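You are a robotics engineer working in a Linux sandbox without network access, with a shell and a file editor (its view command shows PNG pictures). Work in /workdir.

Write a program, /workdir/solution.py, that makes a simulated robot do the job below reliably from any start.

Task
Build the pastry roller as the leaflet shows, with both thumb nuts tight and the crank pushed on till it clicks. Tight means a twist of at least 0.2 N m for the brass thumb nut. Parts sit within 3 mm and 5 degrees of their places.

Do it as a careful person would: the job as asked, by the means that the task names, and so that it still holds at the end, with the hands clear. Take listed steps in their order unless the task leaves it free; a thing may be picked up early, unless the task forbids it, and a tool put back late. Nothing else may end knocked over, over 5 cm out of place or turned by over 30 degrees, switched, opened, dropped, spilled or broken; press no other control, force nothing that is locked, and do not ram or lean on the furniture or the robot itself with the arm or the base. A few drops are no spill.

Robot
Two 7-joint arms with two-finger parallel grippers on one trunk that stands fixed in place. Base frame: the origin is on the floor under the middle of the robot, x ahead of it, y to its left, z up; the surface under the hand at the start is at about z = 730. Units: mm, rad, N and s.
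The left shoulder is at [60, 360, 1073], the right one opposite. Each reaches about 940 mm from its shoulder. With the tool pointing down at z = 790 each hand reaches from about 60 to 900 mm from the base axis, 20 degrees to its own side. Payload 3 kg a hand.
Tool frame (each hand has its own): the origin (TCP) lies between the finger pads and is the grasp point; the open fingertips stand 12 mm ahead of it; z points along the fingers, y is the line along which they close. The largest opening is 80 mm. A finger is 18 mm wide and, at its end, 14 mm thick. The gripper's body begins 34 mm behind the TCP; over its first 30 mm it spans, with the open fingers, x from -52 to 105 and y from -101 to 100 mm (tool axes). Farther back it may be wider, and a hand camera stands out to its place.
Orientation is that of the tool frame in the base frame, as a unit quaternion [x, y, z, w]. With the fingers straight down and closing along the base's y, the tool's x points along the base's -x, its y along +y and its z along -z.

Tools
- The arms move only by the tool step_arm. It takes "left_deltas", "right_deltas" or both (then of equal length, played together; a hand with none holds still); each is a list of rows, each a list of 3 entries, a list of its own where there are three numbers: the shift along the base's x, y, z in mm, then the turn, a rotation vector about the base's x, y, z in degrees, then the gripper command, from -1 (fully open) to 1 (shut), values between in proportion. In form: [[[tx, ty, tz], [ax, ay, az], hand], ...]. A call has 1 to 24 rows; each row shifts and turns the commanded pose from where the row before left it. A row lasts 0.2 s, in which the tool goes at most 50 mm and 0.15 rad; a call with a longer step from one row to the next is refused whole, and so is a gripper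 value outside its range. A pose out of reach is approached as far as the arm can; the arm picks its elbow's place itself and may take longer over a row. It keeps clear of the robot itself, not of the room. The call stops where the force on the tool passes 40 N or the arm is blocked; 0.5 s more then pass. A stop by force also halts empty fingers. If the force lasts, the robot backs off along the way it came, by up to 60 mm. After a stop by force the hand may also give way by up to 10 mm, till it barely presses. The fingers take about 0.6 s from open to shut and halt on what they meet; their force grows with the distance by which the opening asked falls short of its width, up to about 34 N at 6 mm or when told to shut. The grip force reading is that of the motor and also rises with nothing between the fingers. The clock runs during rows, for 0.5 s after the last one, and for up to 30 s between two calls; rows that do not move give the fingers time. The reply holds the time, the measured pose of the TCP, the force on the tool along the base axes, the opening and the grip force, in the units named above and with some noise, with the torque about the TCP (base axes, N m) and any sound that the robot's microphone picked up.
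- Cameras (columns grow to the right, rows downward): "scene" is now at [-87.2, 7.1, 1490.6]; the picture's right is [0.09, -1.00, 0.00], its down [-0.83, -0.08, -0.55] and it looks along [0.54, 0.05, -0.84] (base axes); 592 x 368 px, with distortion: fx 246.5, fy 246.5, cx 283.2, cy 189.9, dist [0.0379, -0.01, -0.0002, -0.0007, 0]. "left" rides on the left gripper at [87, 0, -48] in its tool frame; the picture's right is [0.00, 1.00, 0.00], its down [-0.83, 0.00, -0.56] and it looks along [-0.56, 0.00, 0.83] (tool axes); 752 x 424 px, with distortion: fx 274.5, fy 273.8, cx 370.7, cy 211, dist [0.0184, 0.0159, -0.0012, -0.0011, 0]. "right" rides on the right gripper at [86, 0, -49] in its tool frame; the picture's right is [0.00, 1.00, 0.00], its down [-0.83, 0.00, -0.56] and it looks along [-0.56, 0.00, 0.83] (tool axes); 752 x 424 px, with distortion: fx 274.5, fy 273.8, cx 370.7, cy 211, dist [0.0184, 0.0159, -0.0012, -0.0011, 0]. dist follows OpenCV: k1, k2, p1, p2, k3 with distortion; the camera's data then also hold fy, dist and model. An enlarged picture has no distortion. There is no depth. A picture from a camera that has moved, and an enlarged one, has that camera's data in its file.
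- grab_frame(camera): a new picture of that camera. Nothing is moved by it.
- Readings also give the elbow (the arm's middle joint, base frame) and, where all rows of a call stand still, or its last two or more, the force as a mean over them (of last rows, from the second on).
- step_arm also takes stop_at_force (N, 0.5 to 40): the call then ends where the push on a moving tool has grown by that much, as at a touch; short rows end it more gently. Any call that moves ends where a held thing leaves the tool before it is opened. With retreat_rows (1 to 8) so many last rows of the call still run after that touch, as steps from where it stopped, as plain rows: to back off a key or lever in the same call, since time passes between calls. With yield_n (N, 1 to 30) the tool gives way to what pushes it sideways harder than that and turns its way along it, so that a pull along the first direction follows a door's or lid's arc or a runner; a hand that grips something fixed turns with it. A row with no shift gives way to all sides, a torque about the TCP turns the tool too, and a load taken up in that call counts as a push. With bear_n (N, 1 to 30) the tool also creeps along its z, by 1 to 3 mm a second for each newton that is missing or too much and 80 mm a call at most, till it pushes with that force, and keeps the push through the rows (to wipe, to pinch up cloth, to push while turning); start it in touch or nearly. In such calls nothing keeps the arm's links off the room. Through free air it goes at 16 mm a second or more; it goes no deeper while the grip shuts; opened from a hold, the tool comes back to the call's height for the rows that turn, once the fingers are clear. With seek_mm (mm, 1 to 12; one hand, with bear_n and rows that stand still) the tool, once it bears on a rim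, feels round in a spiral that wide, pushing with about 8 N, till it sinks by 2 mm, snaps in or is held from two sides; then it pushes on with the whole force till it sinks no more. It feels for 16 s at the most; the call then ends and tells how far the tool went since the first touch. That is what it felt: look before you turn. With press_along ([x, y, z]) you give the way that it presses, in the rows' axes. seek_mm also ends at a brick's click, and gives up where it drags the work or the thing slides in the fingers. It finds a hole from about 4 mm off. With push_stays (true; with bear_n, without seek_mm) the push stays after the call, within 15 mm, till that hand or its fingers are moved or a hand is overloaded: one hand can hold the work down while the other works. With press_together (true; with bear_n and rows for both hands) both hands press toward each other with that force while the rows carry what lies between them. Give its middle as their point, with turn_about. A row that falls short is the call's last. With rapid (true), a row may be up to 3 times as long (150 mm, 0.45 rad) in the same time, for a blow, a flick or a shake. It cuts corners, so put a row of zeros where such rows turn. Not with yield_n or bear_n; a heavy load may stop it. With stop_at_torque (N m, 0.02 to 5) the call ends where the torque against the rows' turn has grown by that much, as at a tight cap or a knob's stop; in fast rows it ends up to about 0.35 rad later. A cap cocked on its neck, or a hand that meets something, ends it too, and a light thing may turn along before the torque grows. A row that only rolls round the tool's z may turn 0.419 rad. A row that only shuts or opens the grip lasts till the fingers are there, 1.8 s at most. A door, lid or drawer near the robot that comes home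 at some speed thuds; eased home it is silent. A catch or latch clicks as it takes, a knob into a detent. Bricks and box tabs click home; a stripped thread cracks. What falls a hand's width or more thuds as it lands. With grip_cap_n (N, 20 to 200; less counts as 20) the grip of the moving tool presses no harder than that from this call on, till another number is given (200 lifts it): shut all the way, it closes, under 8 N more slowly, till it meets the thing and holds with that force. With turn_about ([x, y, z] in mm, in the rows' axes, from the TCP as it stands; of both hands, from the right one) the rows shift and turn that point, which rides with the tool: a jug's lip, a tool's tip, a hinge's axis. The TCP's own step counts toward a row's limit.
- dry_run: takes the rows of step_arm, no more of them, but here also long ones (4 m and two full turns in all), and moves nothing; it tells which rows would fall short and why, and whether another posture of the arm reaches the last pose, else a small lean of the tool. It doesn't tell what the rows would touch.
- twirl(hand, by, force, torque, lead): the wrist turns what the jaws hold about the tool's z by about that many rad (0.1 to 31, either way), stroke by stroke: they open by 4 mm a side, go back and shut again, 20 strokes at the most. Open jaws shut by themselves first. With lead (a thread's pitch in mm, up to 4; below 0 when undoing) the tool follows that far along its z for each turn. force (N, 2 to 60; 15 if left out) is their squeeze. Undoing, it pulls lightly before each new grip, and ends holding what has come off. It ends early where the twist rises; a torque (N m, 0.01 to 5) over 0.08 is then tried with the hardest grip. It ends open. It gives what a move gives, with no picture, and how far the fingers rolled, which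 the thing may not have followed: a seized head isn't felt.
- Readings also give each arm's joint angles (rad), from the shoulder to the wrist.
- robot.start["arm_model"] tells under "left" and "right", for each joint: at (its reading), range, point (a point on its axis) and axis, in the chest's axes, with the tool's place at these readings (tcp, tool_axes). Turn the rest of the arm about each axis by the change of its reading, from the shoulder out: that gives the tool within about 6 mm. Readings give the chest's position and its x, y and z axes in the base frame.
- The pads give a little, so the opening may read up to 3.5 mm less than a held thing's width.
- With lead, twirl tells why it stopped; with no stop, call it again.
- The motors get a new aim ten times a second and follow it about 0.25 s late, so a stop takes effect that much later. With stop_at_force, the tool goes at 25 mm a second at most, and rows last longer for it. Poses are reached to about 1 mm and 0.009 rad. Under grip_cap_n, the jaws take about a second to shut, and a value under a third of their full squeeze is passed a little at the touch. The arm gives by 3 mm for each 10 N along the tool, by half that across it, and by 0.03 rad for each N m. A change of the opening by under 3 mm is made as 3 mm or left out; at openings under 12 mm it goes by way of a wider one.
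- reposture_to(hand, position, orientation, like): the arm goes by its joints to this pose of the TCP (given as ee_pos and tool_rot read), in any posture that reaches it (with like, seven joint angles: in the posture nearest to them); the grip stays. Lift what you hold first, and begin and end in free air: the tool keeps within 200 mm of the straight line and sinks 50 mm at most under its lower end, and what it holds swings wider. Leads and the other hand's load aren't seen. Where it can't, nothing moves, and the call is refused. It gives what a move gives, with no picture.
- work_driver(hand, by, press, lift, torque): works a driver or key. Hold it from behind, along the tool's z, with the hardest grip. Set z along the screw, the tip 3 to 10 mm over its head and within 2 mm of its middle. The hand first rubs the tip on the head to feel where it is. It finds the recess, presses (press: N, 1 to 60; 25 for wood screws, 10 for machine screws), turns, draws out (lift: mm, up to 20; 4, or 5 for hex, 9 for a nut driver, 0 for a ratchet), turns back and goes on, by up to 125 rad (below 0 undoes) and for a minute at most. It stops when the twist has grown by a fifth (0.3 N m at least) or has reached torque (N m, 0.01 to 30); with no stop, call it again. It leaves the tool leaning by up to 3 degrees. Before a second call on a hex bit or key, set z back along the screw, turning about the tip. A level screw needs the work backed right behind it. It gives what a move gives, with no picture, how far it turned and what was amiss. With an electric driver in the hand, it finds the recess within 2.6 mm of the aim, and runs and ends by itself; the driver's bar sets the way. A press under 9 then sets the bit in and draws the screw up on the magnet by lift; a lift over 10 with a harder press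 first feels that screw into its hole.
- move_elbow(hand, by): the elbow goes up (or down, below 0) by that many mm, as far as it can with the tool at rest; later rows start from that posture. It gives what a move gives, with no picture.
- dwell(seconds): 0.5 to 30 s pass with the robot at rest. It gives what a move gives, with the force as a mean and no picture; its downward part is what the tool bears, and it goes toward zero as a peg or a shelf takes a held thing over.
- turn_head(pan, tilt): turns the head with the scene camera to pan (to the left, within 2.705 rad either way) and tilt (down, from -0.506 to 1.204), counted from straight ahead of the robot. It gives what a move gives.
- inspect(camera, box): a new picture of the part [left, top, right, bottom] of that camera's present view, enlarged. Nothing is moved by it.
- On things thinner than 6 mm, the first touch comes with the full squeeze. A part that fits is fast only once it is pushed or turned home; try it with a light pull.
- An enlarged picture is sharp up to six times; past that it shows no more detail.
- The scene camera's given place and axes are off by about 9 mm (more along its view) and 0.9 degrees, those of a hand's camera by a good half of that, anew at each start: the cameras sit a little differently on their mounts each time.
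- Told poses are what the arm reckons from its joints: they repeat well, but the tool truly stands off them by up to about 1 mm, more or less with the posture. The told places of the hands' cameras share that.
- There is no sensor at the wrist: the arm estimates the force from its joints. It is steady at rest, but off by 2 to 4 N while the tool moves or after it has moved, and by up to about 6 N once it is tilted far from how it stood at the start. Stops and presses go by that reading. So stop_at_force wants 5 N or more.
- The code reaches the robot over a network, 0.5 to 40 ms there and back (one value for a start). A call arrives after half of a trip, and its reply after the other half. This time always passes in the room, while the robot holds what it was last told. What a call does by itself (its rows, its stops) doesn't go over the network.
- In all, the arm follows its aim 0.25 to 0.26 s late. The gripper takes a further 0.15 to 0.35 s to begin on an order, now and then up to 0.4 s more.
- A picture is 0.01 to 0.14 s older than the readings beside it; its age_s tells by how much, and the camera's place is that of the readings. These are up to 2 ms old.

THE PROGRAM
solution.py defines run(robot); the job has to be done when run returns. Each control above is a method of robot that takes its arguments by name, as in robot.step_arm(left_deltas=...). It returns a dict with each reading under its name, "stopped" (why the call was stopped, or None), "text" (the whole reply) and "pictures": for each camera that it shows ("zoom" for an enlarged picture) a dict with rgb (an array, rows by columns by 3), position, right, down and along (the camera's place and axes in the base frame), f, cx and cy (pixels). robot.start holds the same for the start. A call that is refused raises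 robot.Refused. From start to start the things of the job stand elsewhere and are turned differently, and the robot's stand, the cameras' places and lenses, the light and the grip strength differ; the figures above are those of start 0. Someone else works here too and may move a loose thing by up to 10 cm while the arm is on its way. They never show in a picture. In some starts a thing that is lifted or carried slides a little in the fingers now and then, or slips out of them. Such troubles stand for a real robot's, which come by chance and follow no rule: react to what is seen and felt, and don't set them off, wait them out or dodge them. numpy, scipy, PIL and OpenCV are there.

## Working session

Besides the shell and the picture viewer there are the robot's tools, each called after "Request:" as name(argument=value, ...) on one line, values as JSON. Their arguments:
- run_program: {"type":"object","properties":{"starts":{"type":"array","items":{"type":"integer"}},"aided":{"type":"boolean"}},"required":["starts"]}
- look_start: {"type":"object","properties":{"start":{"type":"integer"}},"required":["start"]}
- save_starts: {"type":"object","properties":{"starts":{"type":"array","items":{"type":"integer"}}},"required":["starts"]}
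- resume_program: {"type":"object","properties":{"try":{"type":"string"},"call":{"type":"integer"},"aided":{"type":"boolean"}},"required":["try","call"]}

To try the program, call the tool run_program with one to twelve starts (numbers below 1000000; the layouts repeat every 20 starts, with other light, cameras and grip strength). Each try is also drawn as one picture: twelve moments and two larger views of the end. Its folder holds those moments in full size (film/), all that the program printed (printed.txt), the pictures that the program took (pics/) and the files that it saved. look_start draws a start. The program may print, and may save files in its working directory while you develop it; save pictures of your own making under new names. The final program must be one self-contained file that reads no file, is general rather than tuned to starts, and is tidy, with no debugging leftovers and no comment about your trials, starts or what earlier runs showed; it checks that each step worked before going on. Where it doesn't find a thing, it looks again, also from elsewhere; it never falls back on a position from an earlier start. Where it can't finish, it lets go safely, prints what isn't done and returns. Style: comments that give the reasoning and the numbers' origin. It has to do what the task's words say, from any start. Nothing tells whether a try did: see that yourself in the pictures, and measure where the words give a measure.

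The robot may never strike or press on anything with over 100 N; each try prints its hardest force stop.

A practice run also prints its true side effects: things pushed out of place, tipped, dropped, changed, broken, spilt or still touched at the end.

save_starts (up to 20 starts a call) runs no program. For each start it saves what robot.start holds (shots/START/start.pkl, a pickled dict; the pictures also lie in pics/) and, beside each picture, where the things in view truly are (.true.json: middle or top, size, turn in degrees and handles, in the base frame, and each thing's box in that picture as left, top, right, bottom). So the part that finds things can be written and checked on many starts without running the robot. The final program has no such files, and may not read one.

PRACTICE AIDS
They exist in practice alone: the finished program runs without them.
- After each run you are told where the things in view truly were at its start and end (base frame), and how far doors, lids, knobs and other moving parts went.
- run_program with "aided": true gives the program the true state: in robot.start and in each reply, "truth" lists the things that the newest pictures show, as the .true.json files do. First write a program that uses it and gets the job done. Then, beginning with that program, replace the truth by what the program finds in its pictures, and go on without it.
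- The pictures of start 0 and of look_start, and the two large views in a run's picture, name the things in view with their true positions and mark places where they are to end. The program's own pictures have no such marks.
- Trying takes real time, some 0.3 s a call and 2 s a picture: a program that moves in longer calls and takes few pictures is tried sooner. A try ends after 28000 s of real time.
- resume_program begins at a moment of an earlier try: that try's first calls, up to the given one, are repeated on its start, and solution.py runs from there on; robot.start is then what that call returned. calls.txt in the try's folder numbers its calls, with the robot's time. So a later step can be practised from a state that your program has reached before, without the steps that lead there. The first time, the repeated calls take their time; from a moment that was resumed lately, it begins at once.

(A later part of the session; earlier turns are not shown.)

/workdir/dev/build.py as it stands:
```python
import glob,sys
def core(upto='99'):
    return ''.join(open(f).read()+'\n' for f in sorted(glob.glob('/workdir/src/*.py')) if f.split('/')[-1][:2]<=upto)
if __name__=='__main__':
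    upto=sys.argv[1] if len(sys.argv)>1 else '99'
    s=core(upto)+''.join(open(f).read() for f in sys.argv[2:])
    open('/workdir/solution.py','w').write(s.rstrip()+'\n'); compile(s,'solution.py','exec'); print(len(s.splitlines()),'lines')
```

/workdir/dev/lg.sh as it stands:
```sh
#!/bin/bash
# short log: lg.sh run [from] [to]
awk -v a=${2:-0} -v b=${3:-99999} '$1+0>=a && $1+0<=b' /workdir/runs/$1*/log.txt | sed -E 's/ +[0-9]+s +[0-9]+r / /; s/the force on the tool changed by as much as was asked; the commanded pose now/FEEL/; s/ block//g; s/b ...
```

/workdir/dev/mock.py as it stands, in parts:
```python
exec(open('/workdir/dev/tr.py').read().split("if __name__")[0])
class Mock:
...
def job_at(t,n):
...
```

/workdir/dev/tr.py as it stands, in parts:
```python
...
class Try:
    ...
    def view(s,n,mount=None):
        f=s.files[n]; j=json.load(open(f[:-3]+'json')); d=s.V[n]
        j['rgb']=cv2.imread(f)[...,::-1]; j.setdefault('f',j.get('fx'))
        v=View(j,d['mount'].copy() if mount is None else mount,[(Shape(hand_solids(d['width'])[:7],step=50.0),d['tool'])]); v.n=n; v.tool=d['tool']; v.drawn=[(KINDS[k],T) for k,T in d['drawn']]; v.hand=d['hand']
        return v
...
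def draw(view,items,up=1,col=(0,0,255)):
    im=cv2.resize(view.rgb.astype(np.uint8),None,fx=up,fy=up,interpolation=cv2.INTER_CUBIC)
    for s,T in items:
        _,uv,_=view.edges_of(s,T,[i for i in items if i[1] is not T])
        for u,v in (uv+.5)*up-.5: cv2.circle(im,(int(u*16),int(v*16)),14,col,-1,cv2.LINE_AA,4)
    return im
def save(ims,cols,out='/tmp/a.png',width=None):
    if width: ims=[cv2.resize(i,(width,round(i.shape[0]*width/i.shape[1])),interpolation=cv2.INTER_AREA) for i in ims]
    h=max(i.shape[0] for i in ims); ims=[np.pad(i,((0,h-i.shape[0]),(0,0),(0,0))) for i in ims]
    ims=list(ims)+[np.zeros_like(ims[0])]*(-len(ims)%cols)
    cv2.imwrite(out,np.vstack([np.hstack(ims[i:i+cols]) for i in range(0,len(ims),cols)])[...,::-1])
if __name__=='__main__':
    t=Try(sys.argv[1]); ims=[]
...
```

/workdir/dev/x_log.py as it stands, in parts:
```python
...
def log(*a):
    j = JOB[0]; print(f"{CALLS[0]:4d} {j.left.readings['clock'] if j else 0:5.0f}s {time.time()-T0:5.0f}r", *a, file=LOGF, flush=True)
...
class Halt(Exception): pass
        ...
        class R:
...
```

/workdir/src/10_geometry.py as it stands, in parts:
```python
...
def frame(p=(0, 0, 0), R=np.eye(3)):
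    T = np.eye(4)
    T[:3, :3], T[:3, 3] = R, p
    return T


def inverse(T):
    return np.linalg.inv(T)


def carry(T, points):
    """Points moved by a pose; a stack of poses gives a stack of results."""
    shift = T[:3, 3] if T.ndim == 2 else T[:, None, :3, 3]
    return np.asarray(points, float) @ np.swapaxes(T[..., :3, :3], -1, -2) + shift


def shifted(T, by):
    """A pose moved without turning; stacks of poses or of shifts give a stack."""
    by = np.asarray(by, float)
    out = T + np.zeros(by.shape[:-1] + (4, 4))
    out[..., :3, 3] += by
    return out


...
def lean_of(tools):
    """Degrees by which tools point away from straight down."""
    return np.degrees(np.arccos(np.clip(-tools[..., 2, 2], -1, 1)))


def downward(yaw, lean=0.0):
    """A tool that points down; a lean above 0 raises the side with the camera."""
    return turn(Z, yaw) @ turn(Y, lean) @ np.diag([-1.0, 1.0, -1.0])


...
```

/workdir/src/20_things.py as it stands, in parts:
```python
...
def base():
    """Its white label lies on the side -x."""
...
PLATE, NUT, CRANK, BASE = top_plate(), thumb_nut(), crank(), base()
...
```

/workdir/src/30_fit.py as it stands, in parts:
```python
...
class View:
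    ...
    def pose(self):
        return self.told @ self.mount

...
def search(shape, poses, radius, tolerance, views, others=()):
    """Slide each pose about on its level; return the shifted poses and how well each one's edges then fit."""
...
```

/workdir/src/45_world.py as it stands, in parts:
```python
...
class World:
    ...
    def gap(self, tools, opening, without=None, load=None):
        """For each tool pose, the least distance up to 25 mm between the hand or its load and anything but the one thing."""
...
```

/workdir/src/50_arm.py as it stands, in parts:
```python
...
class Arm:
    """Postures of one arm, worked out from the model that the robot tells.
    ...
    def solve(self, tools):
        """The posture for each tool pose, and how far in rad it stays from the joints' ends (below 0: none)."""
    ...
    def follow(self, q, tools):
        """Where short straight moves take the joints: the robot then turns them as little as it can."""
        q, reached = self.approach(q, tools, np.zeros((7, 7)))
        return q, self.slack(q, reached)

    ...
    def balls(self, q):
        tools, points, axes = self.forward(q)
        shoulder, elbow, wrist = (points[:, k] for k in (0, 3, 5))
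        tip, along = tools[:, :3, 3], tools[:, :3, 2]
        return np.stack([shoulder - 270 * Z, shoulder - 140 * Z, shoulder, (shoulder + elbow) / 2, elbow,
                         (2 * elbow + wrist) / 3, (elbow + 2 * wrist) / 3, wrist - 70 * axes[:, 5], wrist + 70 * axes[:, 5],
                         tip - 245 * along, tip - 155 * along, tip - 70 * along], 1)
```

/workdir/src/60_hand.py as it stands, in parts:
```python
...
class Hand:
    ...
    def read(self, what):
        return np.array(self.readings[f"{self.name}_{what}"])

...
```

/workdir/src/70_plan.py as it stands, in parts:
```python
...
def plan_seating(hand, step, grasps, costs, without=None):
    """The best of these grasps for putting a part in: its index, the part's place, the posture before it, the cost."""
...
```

```bash
cd /workdir && grep -l CRASH runs/026*/log.txt; for r in runs/026*; do echo "#### $r"; grep -E "TROUBLE|SLIP|REFUSED|ASIDE|passed its|thud" $r/log.txt | grep -v "can't back" | sed -E 's/ +[0-9]+s +[0-9]+r / /; s/ +/ /g' | cut -c1-170; done; cat runs/026_start60/printed.txt | head -3; tail -2 runs/026_start60/log.txt
```

```text
#### runs/026_start48
 316 * SLIP reposture_to right top plate from [314.9 187.7 907. ] at [386.9 57.6 913.2] w 0.0
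 316 !! TROUBLE in seat the top plate has slipped out
 363 !! TROUBLE in take the top plate doesn't lie as it did
 369 !! TROUBLE in examine the top plate isn't where it was
 713 * SLIP reposture_to right crank from [ 524.3 -287.7 798.2] at [ 524.3 -288.2 898.6] w 0.0
 713 !! TROUBLE in seat the crank has slipped out
 766 * SLIP step_arm right crank from [ 494.3 -248.7 755.2] at [ 495. -256.9 787.4] w 0.0
 766 !! TROUBLE in take the crank has slipped out
 973 * SLIP reposture_to right crank from [ 475.3 -113.2 929.8] at [ 486.6 -148.8 972.4] w 0.0
#### runs/026_start49
 89 * SLIP reposture_to right bronze seat block from [ 563.3 -207. 906. ] at [ 608.9 -151.6 913. ] w 0.0
 89 !! TROUBLE in seat the bronze seat block has slipped out
 157 * step_arm right stopped in row 4 (right hand): the force on the tool passed its limit at 40 N (the readings are from after the [673.5 -13.3 831.8] [-1. -3.8 0.3] 
 162 plan bronze seat block [ 591.8 -177.1 746.9] right w 58 lean 20 cost 4.2 -> ASIDE
 169 plan bronze seat block [ 591.8 -177. 746.8] right w 58 lean 20 cost 4.3 -> ASIDE
 468 plan thumb nut [ 836.5 -340.6 742.8] right w 25.5 lean 0 cost 2.7 -> ASIDE
 475 plan thumb nut [ 836. -340.7 742.5] right w 25.5 lean 0 cost 2.7 -> ASIDE
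 490 plan thumb nut [ 495.5 -148. 750.9] right w 25.5 lean 50 cost 6.5 -> ASIDE
 496 plan thumb nut [ 497.2 -146.4 750.3] right w 25.5 lean 50 cost 6.7 -> ASIDE
 534 * SLIP reposture_to left thumb nut from [ 496.5 -149.7 902.2] at [616.3 26.9 904.9] w 0.0
 534 !! TROUBLE in seat the thumb nut has slipped out
 603 plan crank [ 543.9 -259.8 744.1] right w 22 lean 12 cost 3.1 -> ASIDE
#### runs/026_start50
 377 plan thumb nut [ 354.1 -171.4 740.1] left w 25.5 lean 0 cost 2.1 -> ASIDE
 384 plan thumb nut [ 356.4 -170.8 743.1] left w 25.5 lean 30 cost 4.3 -> ASIDE
 638 * step_arm right stopped in row 1 (right hand): the force on the tool passed its limit at 40 N (the readings are from after the [ 489.7 -230. 756.8] [-0.6 0.9 1.9] 
 640 !! TROUBLE in take stopped in row 1 (right hand): the force on the tool passed its limit at 40 N (the readings are from after the stop); the commanded pose is now th
#### runs/026_start52
 269 plan black cover block [ 202.7 -121. 738.2] left w 58 lean 30 cost 5.6 -> ASIDE
 276 plan black cover block [ 203.9 -119.9 738.5] left w 58 lean 30 cost 5.5 -> ASIDE
 440 plan crank [ 293.2 -258.3 748.7] left w 7 lean 0 cost 2.9 -> ASIDE
 447 plan crank [ 294.5 -257. 748.4] left w 7 lean 0 cost 2.9 -> ASIDE
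#### runs/026_start57
 98 plan bronze seat block [ 232.4 -308.4 751.6] right w 18 lean 40 cost 4.6 -> ASIDE
 104 plan bronze seat block [ 232.4 -308.2 751.9] right w 18 lean 40 cost 4.6 -> ASIDE
 431 plan crank [ 292.1 -358.9 749.9] right w 7 lean 20 cost 3.5 -> ASIDE
 437 plan crank [ 293.5 -358.3 748.9] right w 7 lean 20 cost 3.7 -> ASIDE
 811 plan crank [ 469. -320.9 747.4] right w 7 lean 0 cost 2.3 -> ASIDE
#### runs/026_start58
 378 plan thumb nut [ 633.9 -341.5 742.6] right w 25.5 lean 30 cost 4.2 -> ASIDE
 385 plan thumb nut [ 634.5 -341.8 742.9] right w 25.5 lean 30 cost 4.1 -> ASIDE
 519 !! TROUBLE in take the crank doesn't lie as it did
 526 !! TROUBLE in examine the crank isn't where it was
#### runs/026_start59
 100 plan bronze seat block [ 525.6 -446.5 738.6] right w 58 lean 0 cost 3.4 -> ASIDE
 107 plan bronze seat block [ 525.7 -445.8 739.1] right w 58 lean 0 cost 3.6 -> ASIDE
 123 plan bronze seat block [462.9 -24.7 747. ] right w 58 lean 50 cost 7.6 -> ASIDE
 131 plan bronze seat block [462.6 -26.4 747. ] right w 58 lean 50 cost 7.6 -> ASIDE
 599 !! TROUBLE in take the crank doesn't lie as it did
 606 !! TROUBLE in examine the crank isn't where it was
#### runs/026_start60
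 417 plan crank [ 294.8 -259.8 748.6] left w 7 lean 0 cost 2.9 -> ASIDE
 425 plan crank [ 295.3 -260.6 749. ] left w 7 lean 0 cost 2.8 -> ASIDE
#### runs/026_start64
 86 * SLIP reposture_to right bronze seat block from [543.5 -9.4 806.4] at [542.4 -9.7 907.1] w 0.0
 86 !! TROUBLE in seat the bronze seat block has slipped out
 165 !! TROUBLE in take the bronze seat block doesn't lie as it did
 207 !! TROUBLE in seat the right bronze seat block doesn't go in as it is held
 538 plan crank [ 293.4 -307.8 748.3] right w 7 lean 20 cost 4.0 -> ASIDE
 547 plan crank [ 294.2 -308.3 748.3] right w 7 lean 20 cost 3.9 -> ASIDE
Trying again: the left hand can't back the roller.
Trying again: the left hand can't back the roller.
Trying again: the left hand can't back the roller.
 847  1618s  2412r   laid [ 471.2 -220.8  749. ]
 849  1622s  2415r end
```

```bash
cd /workdir && W=330 bash dev/lg.sh 024_start20 | grep -E "TROUBLE|REFUS" | head -4; echo; W=260 bash dev/lg.sh 026_start49 140 175 | grep -v ckpt; echo; W=260 bash dev/lg.sh 026_start50 618 643 | grep -v ckpt; echo; W=200 bash dev/lg.sh 026_start64 60 260 | grep -v ckpt
```

```text
 299 !! TROUBLE in examine reposture_to was refused: it found no way there; nothing moved
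 300 !! TROUBLE in examine reposture_to was refused: it found no way there; nothing moved
 301 !! TROUBLE in examine reposture_to was refused: it found no way there; nothing moved
 302 !! TROUBLE in examine reposture_to was refused: it found no way there; nothing moved

 141 locate bronze [820.5 -262.7 750.6] tilt 16 edges 0.73 [137, 141]
 141 plan bronze [820.5 -262.7 750.6] right w 18 lean 13 cost 1.7 -> right bronze seat
 150 taken w 18.0 look edges 0.79
 153 load [1.1 -0.8 -1.4] [-0.1 0.1 -0.3] edges 0.81 fits 1 w 18.0
 154 base [-1.2 1.5 0.2] [-0.2 0.2 -0.] edges 0.67
 156 * step_arm right stopped in row 15 (right hand): FEEL [674.3 -13.1 893.9] [-3.2 -1.5 2.1] 
 157 * step_arm right stopped in row 4 (right hand): the force on the tool passed its limit at 40 N (the readings are from after the [673.5 -13.3 831.8] [-1. -3.8 0.3] 
 159 load [0.1 -0.2 0.3] [-0.1 0.2 0.5] edges 0.79 fits 1 w 18.0
 159 slide_in True miss [55.1 0.1 0.6] F [-0.7 -3.4 -1.]
 162 sought right bronze [-3.2 0.2 0.6] edges 0.76 [162] 
 162 plan bronze [591.8 -177.1 746.9] right w 58 lean 20 cost 4.2 -> ASIDE
 169 locate bronze [591.8 -177. 746.8] tilt 90 edges 0.70 [165, 169]
 169 plan bronze [591.8 -177. 746.8] right w 58 lean 20 cost 4.3 -> ASIDE

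 626 laid [490.6 -221.5 749.]
 626 plan crank [490.6 -221.5 749.] right w 22 lean 15 cost 2.1 -> crank
 631 locate crank [489.7 -224.2 749.8] tilt 0 edges 0.53 [629, 631]
 631 plan crank [489.7 -224.2 749.8] right w 22 lean 15 cost 1.9 -> crank
 638 * step_arm right stopped in row 1 (right hand): the force on the tool passed its limit at 40 N (the readings are from after the [489.7 -230. 756.8] [-0.6 0.9 1.9] 
 640 !! TROUBLE in take stopped in row 1 (right hand): the force on the tool passed its limit at 40 N (the readings are from after the stop); the commanded pose is now the measured one
 643 plan crank [489.7 -224.2 749.8] right w 22 lean 20 cost 5.1 -> crank

 69 base [-1.3 -0.5 -1.] [-0.1 0. 0.1] edges 0.57
 69 survey wooden [512 264 758]; steel [421 264 757]; top pl [292 175 738]; crank [293 -308 749]; bronze [544 -8 752]; bronze [578 -283 749] tilt 14; white [399 -376 759]; white [240 -228 758]; black 
 69 plan bronze [544.3 -8.2 751.7] right w 18 lean 0 cost 0.8 -> left bronze seat
 76 locate bronze [543.8 -8.5 751.4] tilt 0 edges 0.78 [72, 76]
 76 plan bronze [543.8 -8.5 751.4] right w 18 lean 0 cost 0.8 -> left bronze seat
 85 taken w 17.8 look edges 0.85
 86 * SLIP reposture_to right bronze from [543.5 -9.4 806.4] at [542.4 -9.7 907.1] w 0.0
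 86 !! TROUBLE in seat the bronze has slipped out
 125 base [1.3 0.4 1.7] [0.1 -0.2 -0.1] edges 0.73
 125 survey wooden [512 264 758]; steel [421 263 758]; top pl [293 175 738]; crank [293 -308 748]; bronze [547 -7 753]; bronze [578 -284 749] tilt 14; white [399 -376 759]; white [240 -228 758]; black
 125 plan bronze [577.7 -284. 748.5] right w 18 lean 14 cost 1.1 -> left bronze seat
 132 locate bronze [577.6 -283.8 748.5] tilt 14 edges 0.74 [128, 132]
 132 plan bronze [577.6 -283.8 748.5] right w 18 lean 14 cost 1.1 -> left bronze seat
 141 taken w 17.8 look edges 0.82
 144 load [-1.4 0.6 -0.4] [0.3 -0.4 -0.1] edges 0.87 fits 1 w 17.8
 145 base [-0.5 -0.4 -0.4] [0.3 0.2 0.3] edges 0.69
 147 * step_arm right stopped in row 16 (right hand): FEEL [425.7 76.5 894.] [0.2 1.2 -3.6] 
 148 * step_arm right stopped in row 4 (right hand): it sank and bears again, or is held from two sides; the commanded pose is now t [425.5 77.6 826.] [0.1 0.2 -1.7] 
 150 load [-0.7 -0.3 -0.4] [-0. -0.7 -0.3] edges 0.81 fits 1 w 17.8
 150 slide_in True miss [63. 1.2 2.3] F [0.1 -0.2 -0.8]
 153 sought left bronze [-2. 0.6 0.9] edges 0.77 [153] 
 153 plan bronze [546.6 -7.1 753.2] left w 18 lean 9 cost 1.0 -> right bronze seat
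 162 locate bronze [545.4 -7.6 752.] tilt 0 edges 0.74 [158, 162]
 162 plan bronze [545.4 -7.6 752.] left w 18 lean 0 cost 0.9 -> right bronze seat
 165 !! TROUBLE in take the bronze doesn't lie as it did
 168 plan bronze [545.4 -7.6 752.] left w 18 lean 0 cost 0.9 -> right bronze seat
 175 locate bronze [533.9 -7.8 751.9] tilt 0 edges 0.33 [171, 175]
 175 plan bronze [533.9 -7.8 751.9] left w 18 lean 0 cost 0.7 -> right bronze seat
 184 taken w 17.8 look edges 0.36
 187 load [-18.2 -0.1 -0.1] [-0.1 -33.4 0.2] edges 0.34 fits 31 w 17.8
 188 base [0.5 -0.2 0.1] [-0.3 0.1 -0.3] edges 0.65
 188 slide_in False miss [133.7 18.2 33.2] F [0.5 0.4 -1.5]
 193 load [-7. 0.4 -2.6] [-0.1 5.5 2.2] edges 0.43 fits 31 w 17.8
 194 base [-0.4 0.1 0.4] [-0.2 -0.1 0.] edges 0.67
 194 slide_in False miss [132.8 9.3 5.8] F [2.9 -1.9 -0.4]
 197 load [-0.1 0.1 -0.6] [0.3 -0.5 0.6] edges 0.47 fits 1 w 17.8
 198 base [0.2 0.4 -0.4] [0.2 -0. 0.1] edges 0.69
 200 * step_arm left stopped in row 5 (left hand): FEEL li [406.1 -63.8 919.] [2.4 0.1 0.] 
 201 * step_arm left stopped in row 4 (left hand): it sank and bears again, or is held from two sides; the commanded pose is now th [408.1 -65.3 901.8] [3.1 0.4 -1.5] 
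 202 load [-2.2 0.6 0.] [0.1 12.2 -1.3] edges 0.48 fits 31 w 17.8
 202 slide_in False miss [115.8 5.3 8.7] F [3.1 0.4 -1.5]
 205 load [0.3 0.1 5.7] [-0.7 18.8 -0.4] edges 0.82 fits 31 w 17.8
 206 base [-5.1 -8.4 -0.5] [0. 0.1 -2.6] edges 0.67
 206 slide_in False miss [129.6 10.8 19.2] F [3.6 0.8 -3.]
 207 !! TROUBLE in seat the right bronze doesn't go in as it is held
 215 laid [526.3 -174.7 752.]
 215 plan bronze [526.3 -174.7 752.] right w 18 lean 0 cost 0.7 -> right bronze seat
 225 locate bronze [523.5 -175.1 751.2] tilt 0 edges 0.73 [221, 225]
 225 plan bronze [523.5 -175.1 751.2] right w 18 lean 0 cost 0.7 -> right bronze seat
 234 taken w 17.8 look edges 0.86
 237 load [-0.1 -0.3 -0.] [-0.4 -0.3 -0.2] edges 0.89 fits 1 w 17.8
 238 base [-1.7 -0.8 -0.2] [0.2 0. 0.4] edges 0.74
 242 load [-0.1 -0.3 0.1] [-0. -0.1 -0.1] edges 0.80 fits 1 w 17.8
 242 slide_in True miss [62.5 0.6 0.4] F [-0.1 -1. -0.4]
 245 sought right bronze [-1.3 0.7 0.1] edges 0.73 [245] 
 245 plan wooden roller [511.6 263.5 758.] left w 40 lean 0 cost 0.8 -> wooden roller
 250 locate wooden roller [511.6 263.2 758.8] tilt 0 edges 0.63 [248, 250]
 250 plan wooden roller [511.6 263.2 758.8] left w 40 lean 0 cost 0.7 -> wooden roller
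 259 taken w 39.4 look edges 0.54
```

```bash
cd /workdir && sed -n '152,160p' runs/026_start49/calls.txt | cut -c1-420; echo; sed -n '634,641p' runs/026_start50/calls.txt | cut -c1-420; ls runs/026_start49 runs/026_start49/film
```

```text
152 251.2 s reposture_to
153 251.3 s inspect
154 251.3 s inspect
155 252.2 s step_arm
156 255.8 s step_arm
157 268.6 s step_arm
158 269.3 s step_arm
159 269.3 s inspect
160 270.5 s step_arm

634 1372.9 s reposture_to
635 1372.9 s inspect
636 1373.7 s step_arm
637 1376.6 s step_arm
638 1377.5 s step_arm
639 1378.7 s step_arm
640 1380.2 s step_arm
641 1381.5 s reposture_to
runs/026_start49:
calls.txt
dev.pkl
film
film.png
log.txt
pics
printed.txt
solution.py

runs/026_start49/film:
00_0s.png
01_38s.png
02_117s.png
03_171s.png
04_299s.png
05_416s.png
06_635s.png
07_933s.png
08_1214s.png
09_1420s.png
10_1747s.png
11_1942s.png
```

```bash
cd /workdir && cat > dev/stats.py <<'E'
import re,glob,sys,collections,numpy as np
S=collections.defaultdict(list); seeks=collections.Counter(); ins=collections.Counter()
for f in sorted(sum((glob.glob(f'/workdir/runs/{r}*/log.txt') for r in sys.argv[1:]),[])):
    kind=None; tag=f.split('/')[-2]
    for l in open(f):
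        m=re.match(r'\s*(\d+)\s+\d+s\s+\d+r\s+(.*)',l)
        if not m: continue
        n,t=m.groups(); e=re.search(r'edges (\d\.\d+)',t)
        if t.startswith('plan '): kind=t.split()[1]
        w=t.split()[0]
        if e and w in('locate','taken','load','base','sought'):
            k=kind if w!='base' else ''
            if w=='sought': k=[x for x in t.split()[1:3] if x not in('left','right')][0]
            S[w,k].append((float(e[1]),f'{tag[-2:]}:{n}'))
        if w=='slide_in': ins[kind]+=1
        if 'sank' in t or 'felt' in t: seeks[kind]+=1
for k in sorted(S):
    v=sorted(S[k]); print(f'{k[0]:7s}{k[1]:8s} n={len(v):3d} med {v[len(v)//2][0]:.2f} low',' '.join(f'{a:.2f}({b})' for a,b in v[:5]))
print({k:(seeks[k],ins[k]) for k in ins})
E
python dev/stats.py 024 026
cat > /tmp/t2.py <<'E'
exec(open('/workdir/dev/mock.py').read())
for name in ['026_start60','026_start59','026_start49','026_start57']:
    t=Try(name); n=sorted(t.D['ck'])[-2]; j=job_at(t,n); j.left.robot.verbose=False
    step=j.groups[-1][0]; w=j.world; R,L=j.right,j.left
    for g in [g for g in CRANK.grasps if g.cost==0][:2]:
        k,place,q,c=plan_seating(R,step,[g],[0])
        tool=w.base.pose@place@g.pose
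        q2=R.arm.follow(q[None],tool[None])[0]
        for lean in (20,30):
            brace=w.base.pose@frame((0,82.5,step.places[0,2,3]),downward(-90,-lean))@frame((9,0,-12))
            ql,_=L.arm.solve(brace[None]); a=L.arm.balls(ql)[0]; b=R.arm.balls(q2)[0]
            G=np.linalg.norm(a[:,None]-b[None],axis=2)-Arm.RADII[:,None]-Arm.RADII
            idx=np.dstack(np.unravel_index(np.argsort(G.ravel())[:5],G.shape))[0]
            print(name,'hub lean %.0f'%lean_of(tool),'brace',lean,carry(inverse(w.base.pose),brace[:3,3]).round(1),'gap %.1f'%w.gap(shifted(brace,8*w.base.pose[:3,1])[None],0)[0],[(int(i),int(k),int(G[i,k])) for i,k in idx])
E
OMP_NUM_THREADS=1 python /tmp/t2.py
```

```text
base            n=278 med 0.62 low 0.32(49:415) 0.34(24:169) 0.39(24:387) 0.42(58:262) 0.44(48:233)
load   black    n= 52 med 0.77 low 0.65(58:299) 0.66(50:271) 0.70(20:291) 0.70(48:297) 0.71(60:294)
load   bronze   n= 57 med 0.80 low 0.34(64:187) 0.43(64:193) 0.47(64:197) 0.48(64:202) 0.74(58:94)
load   crank    n=220 med 0.61 low 0.56(48:558) 0.56(48:684) 0.56(48:839) 0.56(48:871) 0.56(48:902)
load   steel    n= 26 med 0.58 low 0.49(49:327) 0.52(64:354) 0.53(20:234) 0.53(52:240) 0.53(60:237)
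load   thumb    n= 46 med 0.73 low 0.64(23:350) 0.66(49:579) 0.66(49:584) 0.67(24:416) 0.67(49:445)
load   top      n= 24 med 0.74 low 0.59(49:420) 0.65(49:414) 0.67(58:324) 0.68(60:324) 0.71(23:321)
load   white    n= 52 med 0.81 low 0.63(23:211) 0.64(23:205) 0.71(52:177) 0.71(60:177) 0.71(60:212)
load   wooden   n= 26 med 0.68 low 0.61(20:142) 0.61(52:147) 0.61(64:262) 0.63(50:147) 0.63(58:143)
locate black    n= 27 med 0.75 low 0.62(52:303) 0.66(23:279) 0.67(52:250) 0.70(49:343) 0.70(57:293)
locate bronze   n= 34 med 0.73 low 0.33(64:175) 0.64(58:104) 0.68(23:107) 0.68(24:132) 0.68(26:78)
locate crank    n=123 med 0.59 low 0.04(59:606) 0.08(58:526) 0.48(48:608) 0.49(48:858) 0.50(48:704)
locate steel    n= 14 med 0.56 low 0.24(24:246) 0.33(50:223) 0.35(58:218) 0.49(49:308) 0.54(23:219)
locate thumb    n= 29 med 0.74 low 0.65(60:335) 0.69(58:385) 0.70(57:396) 0.71(23:337) 0.71(60:379)
locate top      n= 15 med 0.67 low 0.14(48:369) 0.60(49:398) 0.60(52:329) 0.61(48:359) 0.62(48:395)
locate white    n= 29 med 0.71 low 0.64(52:194) 0.65(26:225) 0.65(57:182) 0.68(20:161) 0.68(23:162)
locate wooden   n= 13 med 0.67 low 0.60(20:130) 0.60(49:219) 0.60(52:136) 0.63(64:250) 0.65(50:136)
sought black    n= 26 med 0.77 low 0.64(52:269) 0.70(48:270) 0.70(60:268) 0.71(23:302) 0.72(57:286)
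sought bronze   n= 26 med 0.76 low 0.65(60:129) 0.67(20:125) 0.70(23:127) 0.70(52:132) 0.71(48:131)
sought crank    n=  6 med 0.54 low 0.35(50:711) 0.36(50:707) 0.36(50:709) 0.54(26:662) 0.57(23:491)
sought steel    n= 15 med 0.58 low 0.39(49:330) 0.45(64:357) 0.46(49:334) 0.51(52:243) 0.53(20:237)
sought thumb    n=118 med 0.80 low 0.72(52:431) 0.74(50:368) 0.74(57:415) 0.75(49:452) 0.75(50:372)
sought top      n= 12 med 0.71 low 0.61(24:395) 0.65(60:327) 0.66(57:343) 0.68(23:330) 0.68(49:423)
sought white    n= 28 med 0.80 low 0.12(26:174) 0.28(26:178) 0.71(64:332) 0.73(20:182) 0.75(60:215)
sought wooden   n= 13 med 0.72 low 0.56(24:180) 0.66(52:158) 0.69(20:153) 0.69(50:158) 0.70(49:242)
taken  black    n= 27 med 0.86 low 0.79(48:288) 0.80(52:286) 0.82(26:394) 0.82(64:410) 0.83(52:257)
taken  bronze   n= 33 med 0.82 low 0.36(64:184) 0.72(59:141) 0.75(57:114) 0.76(20:114) 0.76(60:117)
taken  crank    n=117 med 0.65 low 0.60(52:456) 0.62(48:616) 0.62(48:679) 0.62(60:434) 0.62(60:518)
taken  steel    n= 13 med 0.47 low 0.35(50:231) 0.42(52:230) 0.43(20:224) 0.44(49:317) 0.45(23:228)
taken  thumb    n= 28 med 0.77 low 0.64(57:405) 0.68(60:344) 0.69(49:484) 0.70(58:420) 0.71(49:505)
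taken  top      n= 13 med 0.75 low 0.69(48:403) 0.71(48:314) 0.72(60:313) 0.74(49:409) 0.75(23:318)
taken  white    n= 29 med 0.82 low 0.76(52:203) 0.77(26:263) 0.78(26:285) 0.78(64:288) 0.79(23:200)
taken  wooden   n= 13 med 0.59 low 0.54(49:228) 0.54(52:144) 0.54(64:259) 0.56(20:139) 0.58(23:141)
{'bronze': (10, 30), 'wooden': (1, 13), 'white': (3, 26), 'steel': (0, 13), 'black': (12, 26), 'top': (1, 12), 'thumb': (6, 23), 'crank': (0, 110)}
026_start60 hub lean 15 brace 20 [ 0.  95.1 93.7] gap 8.0 [(11, 11, 20), (7, 8, 63), (7, 11, 83), (11, 10, 100), (7, 10, 104)]
026_start60 hub lean 15 brace 30 [ 0.  96.3 91.4] gap 8.0 [(11, 11, 33), (7, 11, 105), (7, 8, 106), (11, 10, 114), (10, 11, 127)]
026_start60 hub lean 20 brace 20 [ 0.  95.1 93.7] gap 8.0 [(11, 11, 26), (7, 11, 89), (7, 8, 93), (11, 10, 111), (10, 11, 112)]
026_start60 hub lean 20 brace 30 [ 0.  96.3 91.4] gap 8.0 [(11, 11, 38), (7, 11, 110), (11, 10, 125), (10, 11, 134), (7, 8, 135)]
026_start59 hub lean 15 brace 20 [ 0.  95.1 93.7] gap 8.0 [(11, 11, 20), (7, 8, 78), (11, 10, 100), (10, 11, 106), (11, 8, 110)]
026_start59 hub lean 15 brace 30 [ 0.  96.3 91.4] gap 8.0 [(11, 11, 33), (7, 8, 105), (11, 10, 114), (11, 8, 124), (10, 11, 127)]
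026_start59 hub lean 20 brace 20 [ 0.  95.1 93.7] gap 8.0 [(11, 11, 26), (7, 8, 88), (11, 10, 111), (10, 11, 112), (11, 8, 117)]
026_start59 hub lean 20 brace 30 [ 0.  96.3 91.4] gap 8.0 [(11, 11, 38), (7, 8, 114), (11, 10, 125), (11, 8, 131), (10, 11, 134)]
026_start49 hub lean 15 brace 20 [ 0.  95.1 93.7] gap 8.0 [(11, 11, 20), (7, 8, 81), (11, 10, 100), (10, 11, 106), (7, 11, 108)]
026_start49 hub lean 15 brace 30 [ 0.  96.3 91.4] gap 8.0 [(11, 11, 33), (7, 8, 109), (11, 10, 114), (7, 11, 126), (10, 11, 127)]
026_start49 hub lean 20 brace 20 [ 0.  95.1 93.7] gap 8.0 [(11, 11, 26), (7, 8, 91), (11, 10, 111), (10, 11, 112), (7, 11, 114)]
026_start49 hub lean 20 brace 30 [ 0.  96.3 91.4] gap 8.0 [(11, 11, 38), (7, 8, 119), (11, 10, 125), (7, 11, 132), (10, 11, 134)]
026_start57 hub lean 18 brace 20 [ 0.  95.1 93.7] gap 8.0 [(11, 11, 20), (11, 8, 90), (7, 8, 99), (11, 10, 101), (10, 11, 107)]
026_start57 hub lean 18 brace 30 [ 0.  96.3 91.4] gap 8.0 [(11, 11, 33), (7, 8, 57), (11, 8, 104), (7, 11, 109), (11, 10, 115)]
026_start57 hub lean 23 brace 20 [ 0.  95.1 93.7] gap 8.0 [(11, 11, 26), (11, 8, 95), (7, 8, 111), (11, 10, 112), (10, 11, 113)]
026_start57 hub lean 23 brace 30 [ 0.  96.3 91.4] gap 8.0 [(11, 11, 39), (7, 8, 63), (11, 8, 109), (7, 11, 115), (11, 10, 126)]
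```

```bash
cd /workdir && export OMP_NUM_THREADS=1 && bash dev/lg.sh 026_start50 215 245 | grep -v ckpt; bash dev/lg.sh 026_start49 320 336 | grep -v ckpt; bash dev/lg.sh 026_start49 405 425 | grep -v ckpt; python - <<'E'
exec(open('/workdir/dev/tr.py').read().split("if __name__")[0])
ims=[]
for name,ns in (('026_start50',(221,223)),('026_start49',(330,415))):
    t=Try(name)
    for n in ns:
        n=min(t.V,key=lambda k:abs(k-n)); v=t.view(n); im=draw(v,[(k.shape,T) for k,T in v.drawn]); cv2.putText(im,f'{name[-2:]}:{n}',(5,20),0,0.7,(255,255,0),2); ims.append(im)
save(ims,2,width=752)
E
```

```text
 216 load [0.4 0.4 -0.5] [0.1 0.7 -0.2] edges 0.76 fits 1 w 17.9
 216 slide_in True miss [18.8 0.3 0.4] F [0.6 -0.9 0.7]
 219 sought left white [-0.5 0.3 0.4] edges 0.80 [219] 
 219 plan steel roller [569.5 312.2 757.5] left w 40 lean 0 cost 0.8 -> steel roller
 223 locate steel roller [566. 312.4 758.] tilt 0 edges 0.33 [221, 223]
 223 plan steel roller [566. 312.4 758.] left w 40 lean 0 cost 0.7 -> steel roller
 231 taken w 39.5 look edges 0.35
 234 load [-0.1 -0.9 -0.3] [-0. -0.2 0.1] edges 0.57 fits 1 w 39.5
 235 base [-0.6 -0.4 0.3] [-0.1 -0.1 0.2] edges 0.68
 241 load [0.2 -0.3 0.2] [0. 0.2 0.2] edges 0.59 fits 1 w 39.5
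 241 slide_in True miss [-0.3 1.3 0.1] F [0.5 -1. -0.8]
 244 sought steel roller [0.5 1.2 0.5] edges 0.59 [244] 
 244 plan black [575.3 -309.1 751.6] right w 18 lean 0 cost 0.7 -> right black cover
 320 load [-0.2 1. -0.1] [0. -0.1 -0.4] edges 0.54 fits 1 w 39.5
 321 base [-0.2 -1.8 0.4] [-0. -0. 0.3] edges 0.59
 327 load [-0.1 -0.4 0.] [0. 0.2 0.1] edges 0.49 fits 1 w 39.5
 327 slide_in True miss [0.1 1.1 0.1] F [0.6 -1.7 -2.8]
 330 sought steel roller [0.7 0.5 0.2] edges 0.39 [330] 
 334 sought steel roller [0.7 0.7 0.6] edges 0.46 [332, 334] 
 334 plan black [721.3 -367.5 749.4] right w 18 lean 14 cost 2.1 -> right black cover
 409 taken w 13.8 look edges 0.74
 414 load [1. 0.5 0.2] [-0.4 0.2 0.2] edges 0.65 fits 1 w 13.8
 415 base [0.7 -1.1 0.1] [-0. -0.1 -0.3] edges 0.32
 418 * step_arm left stopped in row 13 (left hand): FEEL l [674.6 57.6 899.3] [0.8 1.1 -0.2] 
 419 * step_arm left stopped in row 4 (left hand): it sank and bears again, or is held from two sides; the commanded pose is now th [674.6 54. 873.7] [1.9 -0.9 0.5] 
 420 load [-0.1 0.3 -0.1] [0.1 -0.6 0.2] edges 0.59 fits 1 w 13.8
 420 slide_in True miss [0.6 2.6 0.4] F [1.9 -0.9 0.5]
 423 sought top plate [0. 1. 0.6] edges 0.68 [423] 
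 423 plan thumb nut [489.1 -296.4 748.1] right w 25.5 lean 0 cost 1.0 -> right thumb nut
```

View /tmp/a.png

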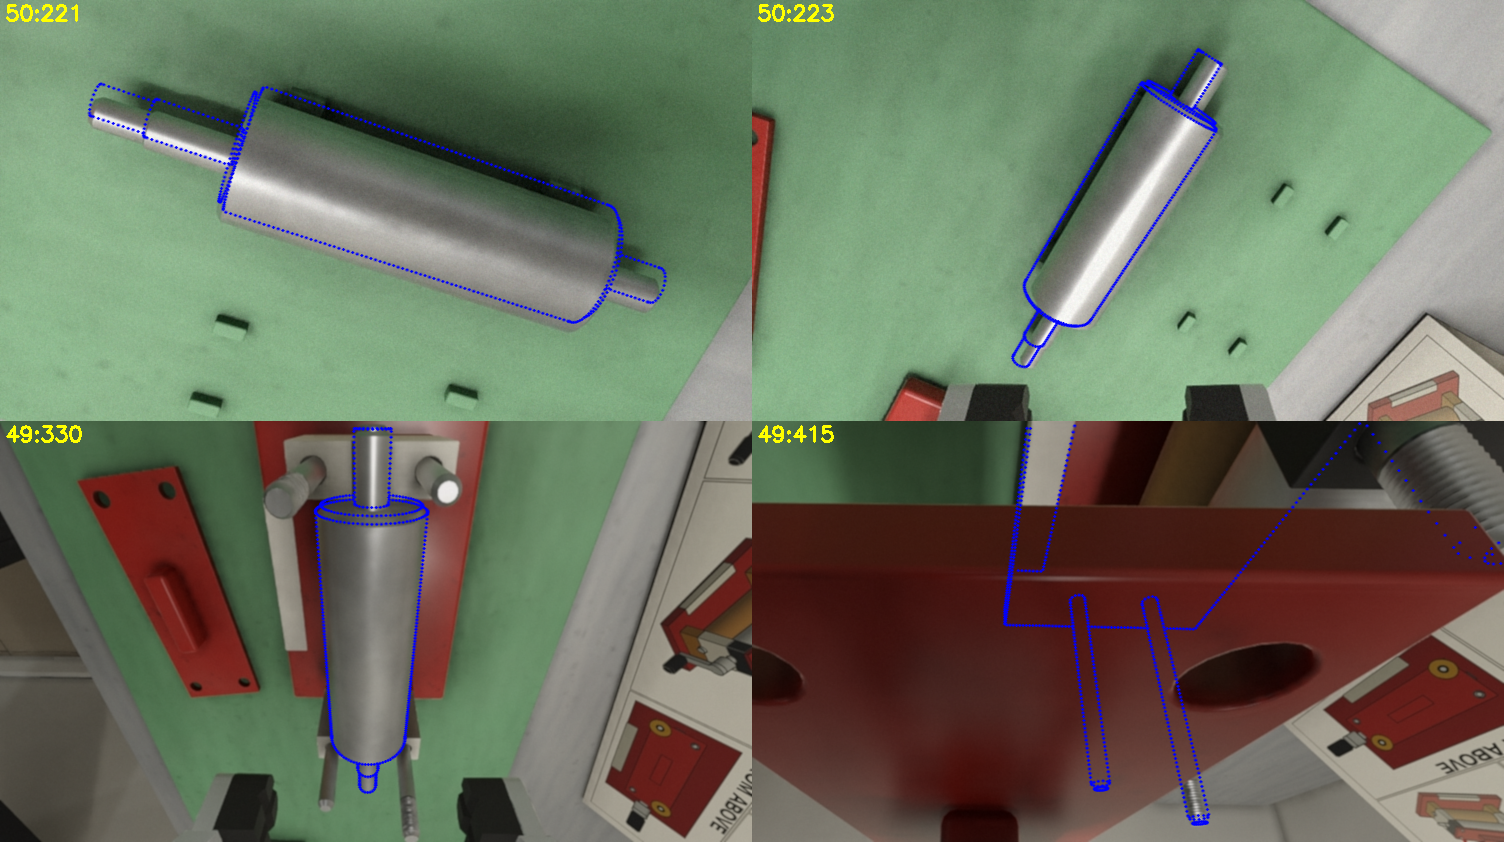

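```bash
cd /workdir && grep -h "sought crank" runs/024*/log.txt | cut -c1-120; echo; grep -h " load " runs/02[46]*/log.txt | python -c "
import sys,re,numpy as np
for l in sys.stdin:
    v=np.array([float(x) for x in re.findall(r'-?\d+\.\d*',l.split('load')[1].split('edges')[0])])
    if np.abs(v[:3]).max()>2.5 or np.abs(v[3:]).max()>3: print(l.rstrip()[:140])
"; cat dev/ed.py; W=200 bash dev/lg.sh 024_start23 470 495 | grep -v ckpt;  W=200 bash dev/lg.sh 024_start26 620 670 | grep -v ckpt
```

```text
 491  1041s  2189r   sought crank [0.9 0.3 0.4] edges 0.57 [491]
 662  1413s  2797r   sought crank [1.3 0.2 0.4] edges 0.54 [662]

 393   777s  1466r   load [-3.   1.2  1.1] [ 0.6 -0.2  0. ] edges 0.70 fits 1 w 24.6
 177   274s   435r   load [-0.2  0.2 -0.7] [ 0.   5.2 -0.2] edges 0.73 fits 31 w 39.3
 369   590s   912r   load [-3.5  0.3  0.2] [ 0.4 -0.1 -0.2] edges 0.85 fits 1 w 17.6
 292   482s   646r   load [1.1 0.8 2.7] [-0.   0.1 -0.1] edges 0.72 fits 1 w 57.3
1028  1919s  2735r   load [-0.4 -0.1 -0.5] [-0.3 -4.   0.2] edges 0.61 fits 1 w 21.0
 355   578s   778r   load [-2.7  0.7  1.3] [0.1 0.4 0. ] edges 0.74 fits 1 w 25.2
 187   314s   465r   load [-18.2  -0.1  -0.1] [ -0.1 -33.4   0.2] edges 0.34 fits 31 w 17.8
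 193   322s   481r   load [-7.   0.4 -2.6] [-0.1  5.5  2.2] edges 0.43 fits 31 w 17.8
 202   334s   516r   load [-2.2  0.6  0. ] [ 0.1 12.2 -1.3] edges 0.48 fits 31 w 17.8
 205   337s   525r   load [0.3 0.1 5.7] [-0.7 18.8 -0.4] edges 0.82 fits 31 w 17.8
 262   428s   637r   load [-3.5  0.6  1.5] [0.  0.5 0.3] edges 0.61 fits 1 w 39.4
 922  1761s  2559r   load [-0.9  0.5 -0.7] [-0.  -3.6  0.1] edges 0.60 fits 1 w 21.3
def sub(p,a,b):
    p='/workdir/src/'+p if not p.startswith(('/','dev')) else p
    s=open(p).read(); assert s.count(a)==1,(p,a,s.count(a)); open(p,'w').write(s.replace(a,b))
 474 * step_arm right snap [475.7 -35.6 829.7] [-4.3 -17.8 1.8] 
 491 sought crank [0.9 0.3 0.4] edges 0.57 [491]
 493 end
 645 * step_arm right snap [424.6 -83.1 829.2] [-0.3 -23.9 -2.9] 
 662 sought crank [1.3 0.2 0.4] edges 0.54 [662]
 664 end
```

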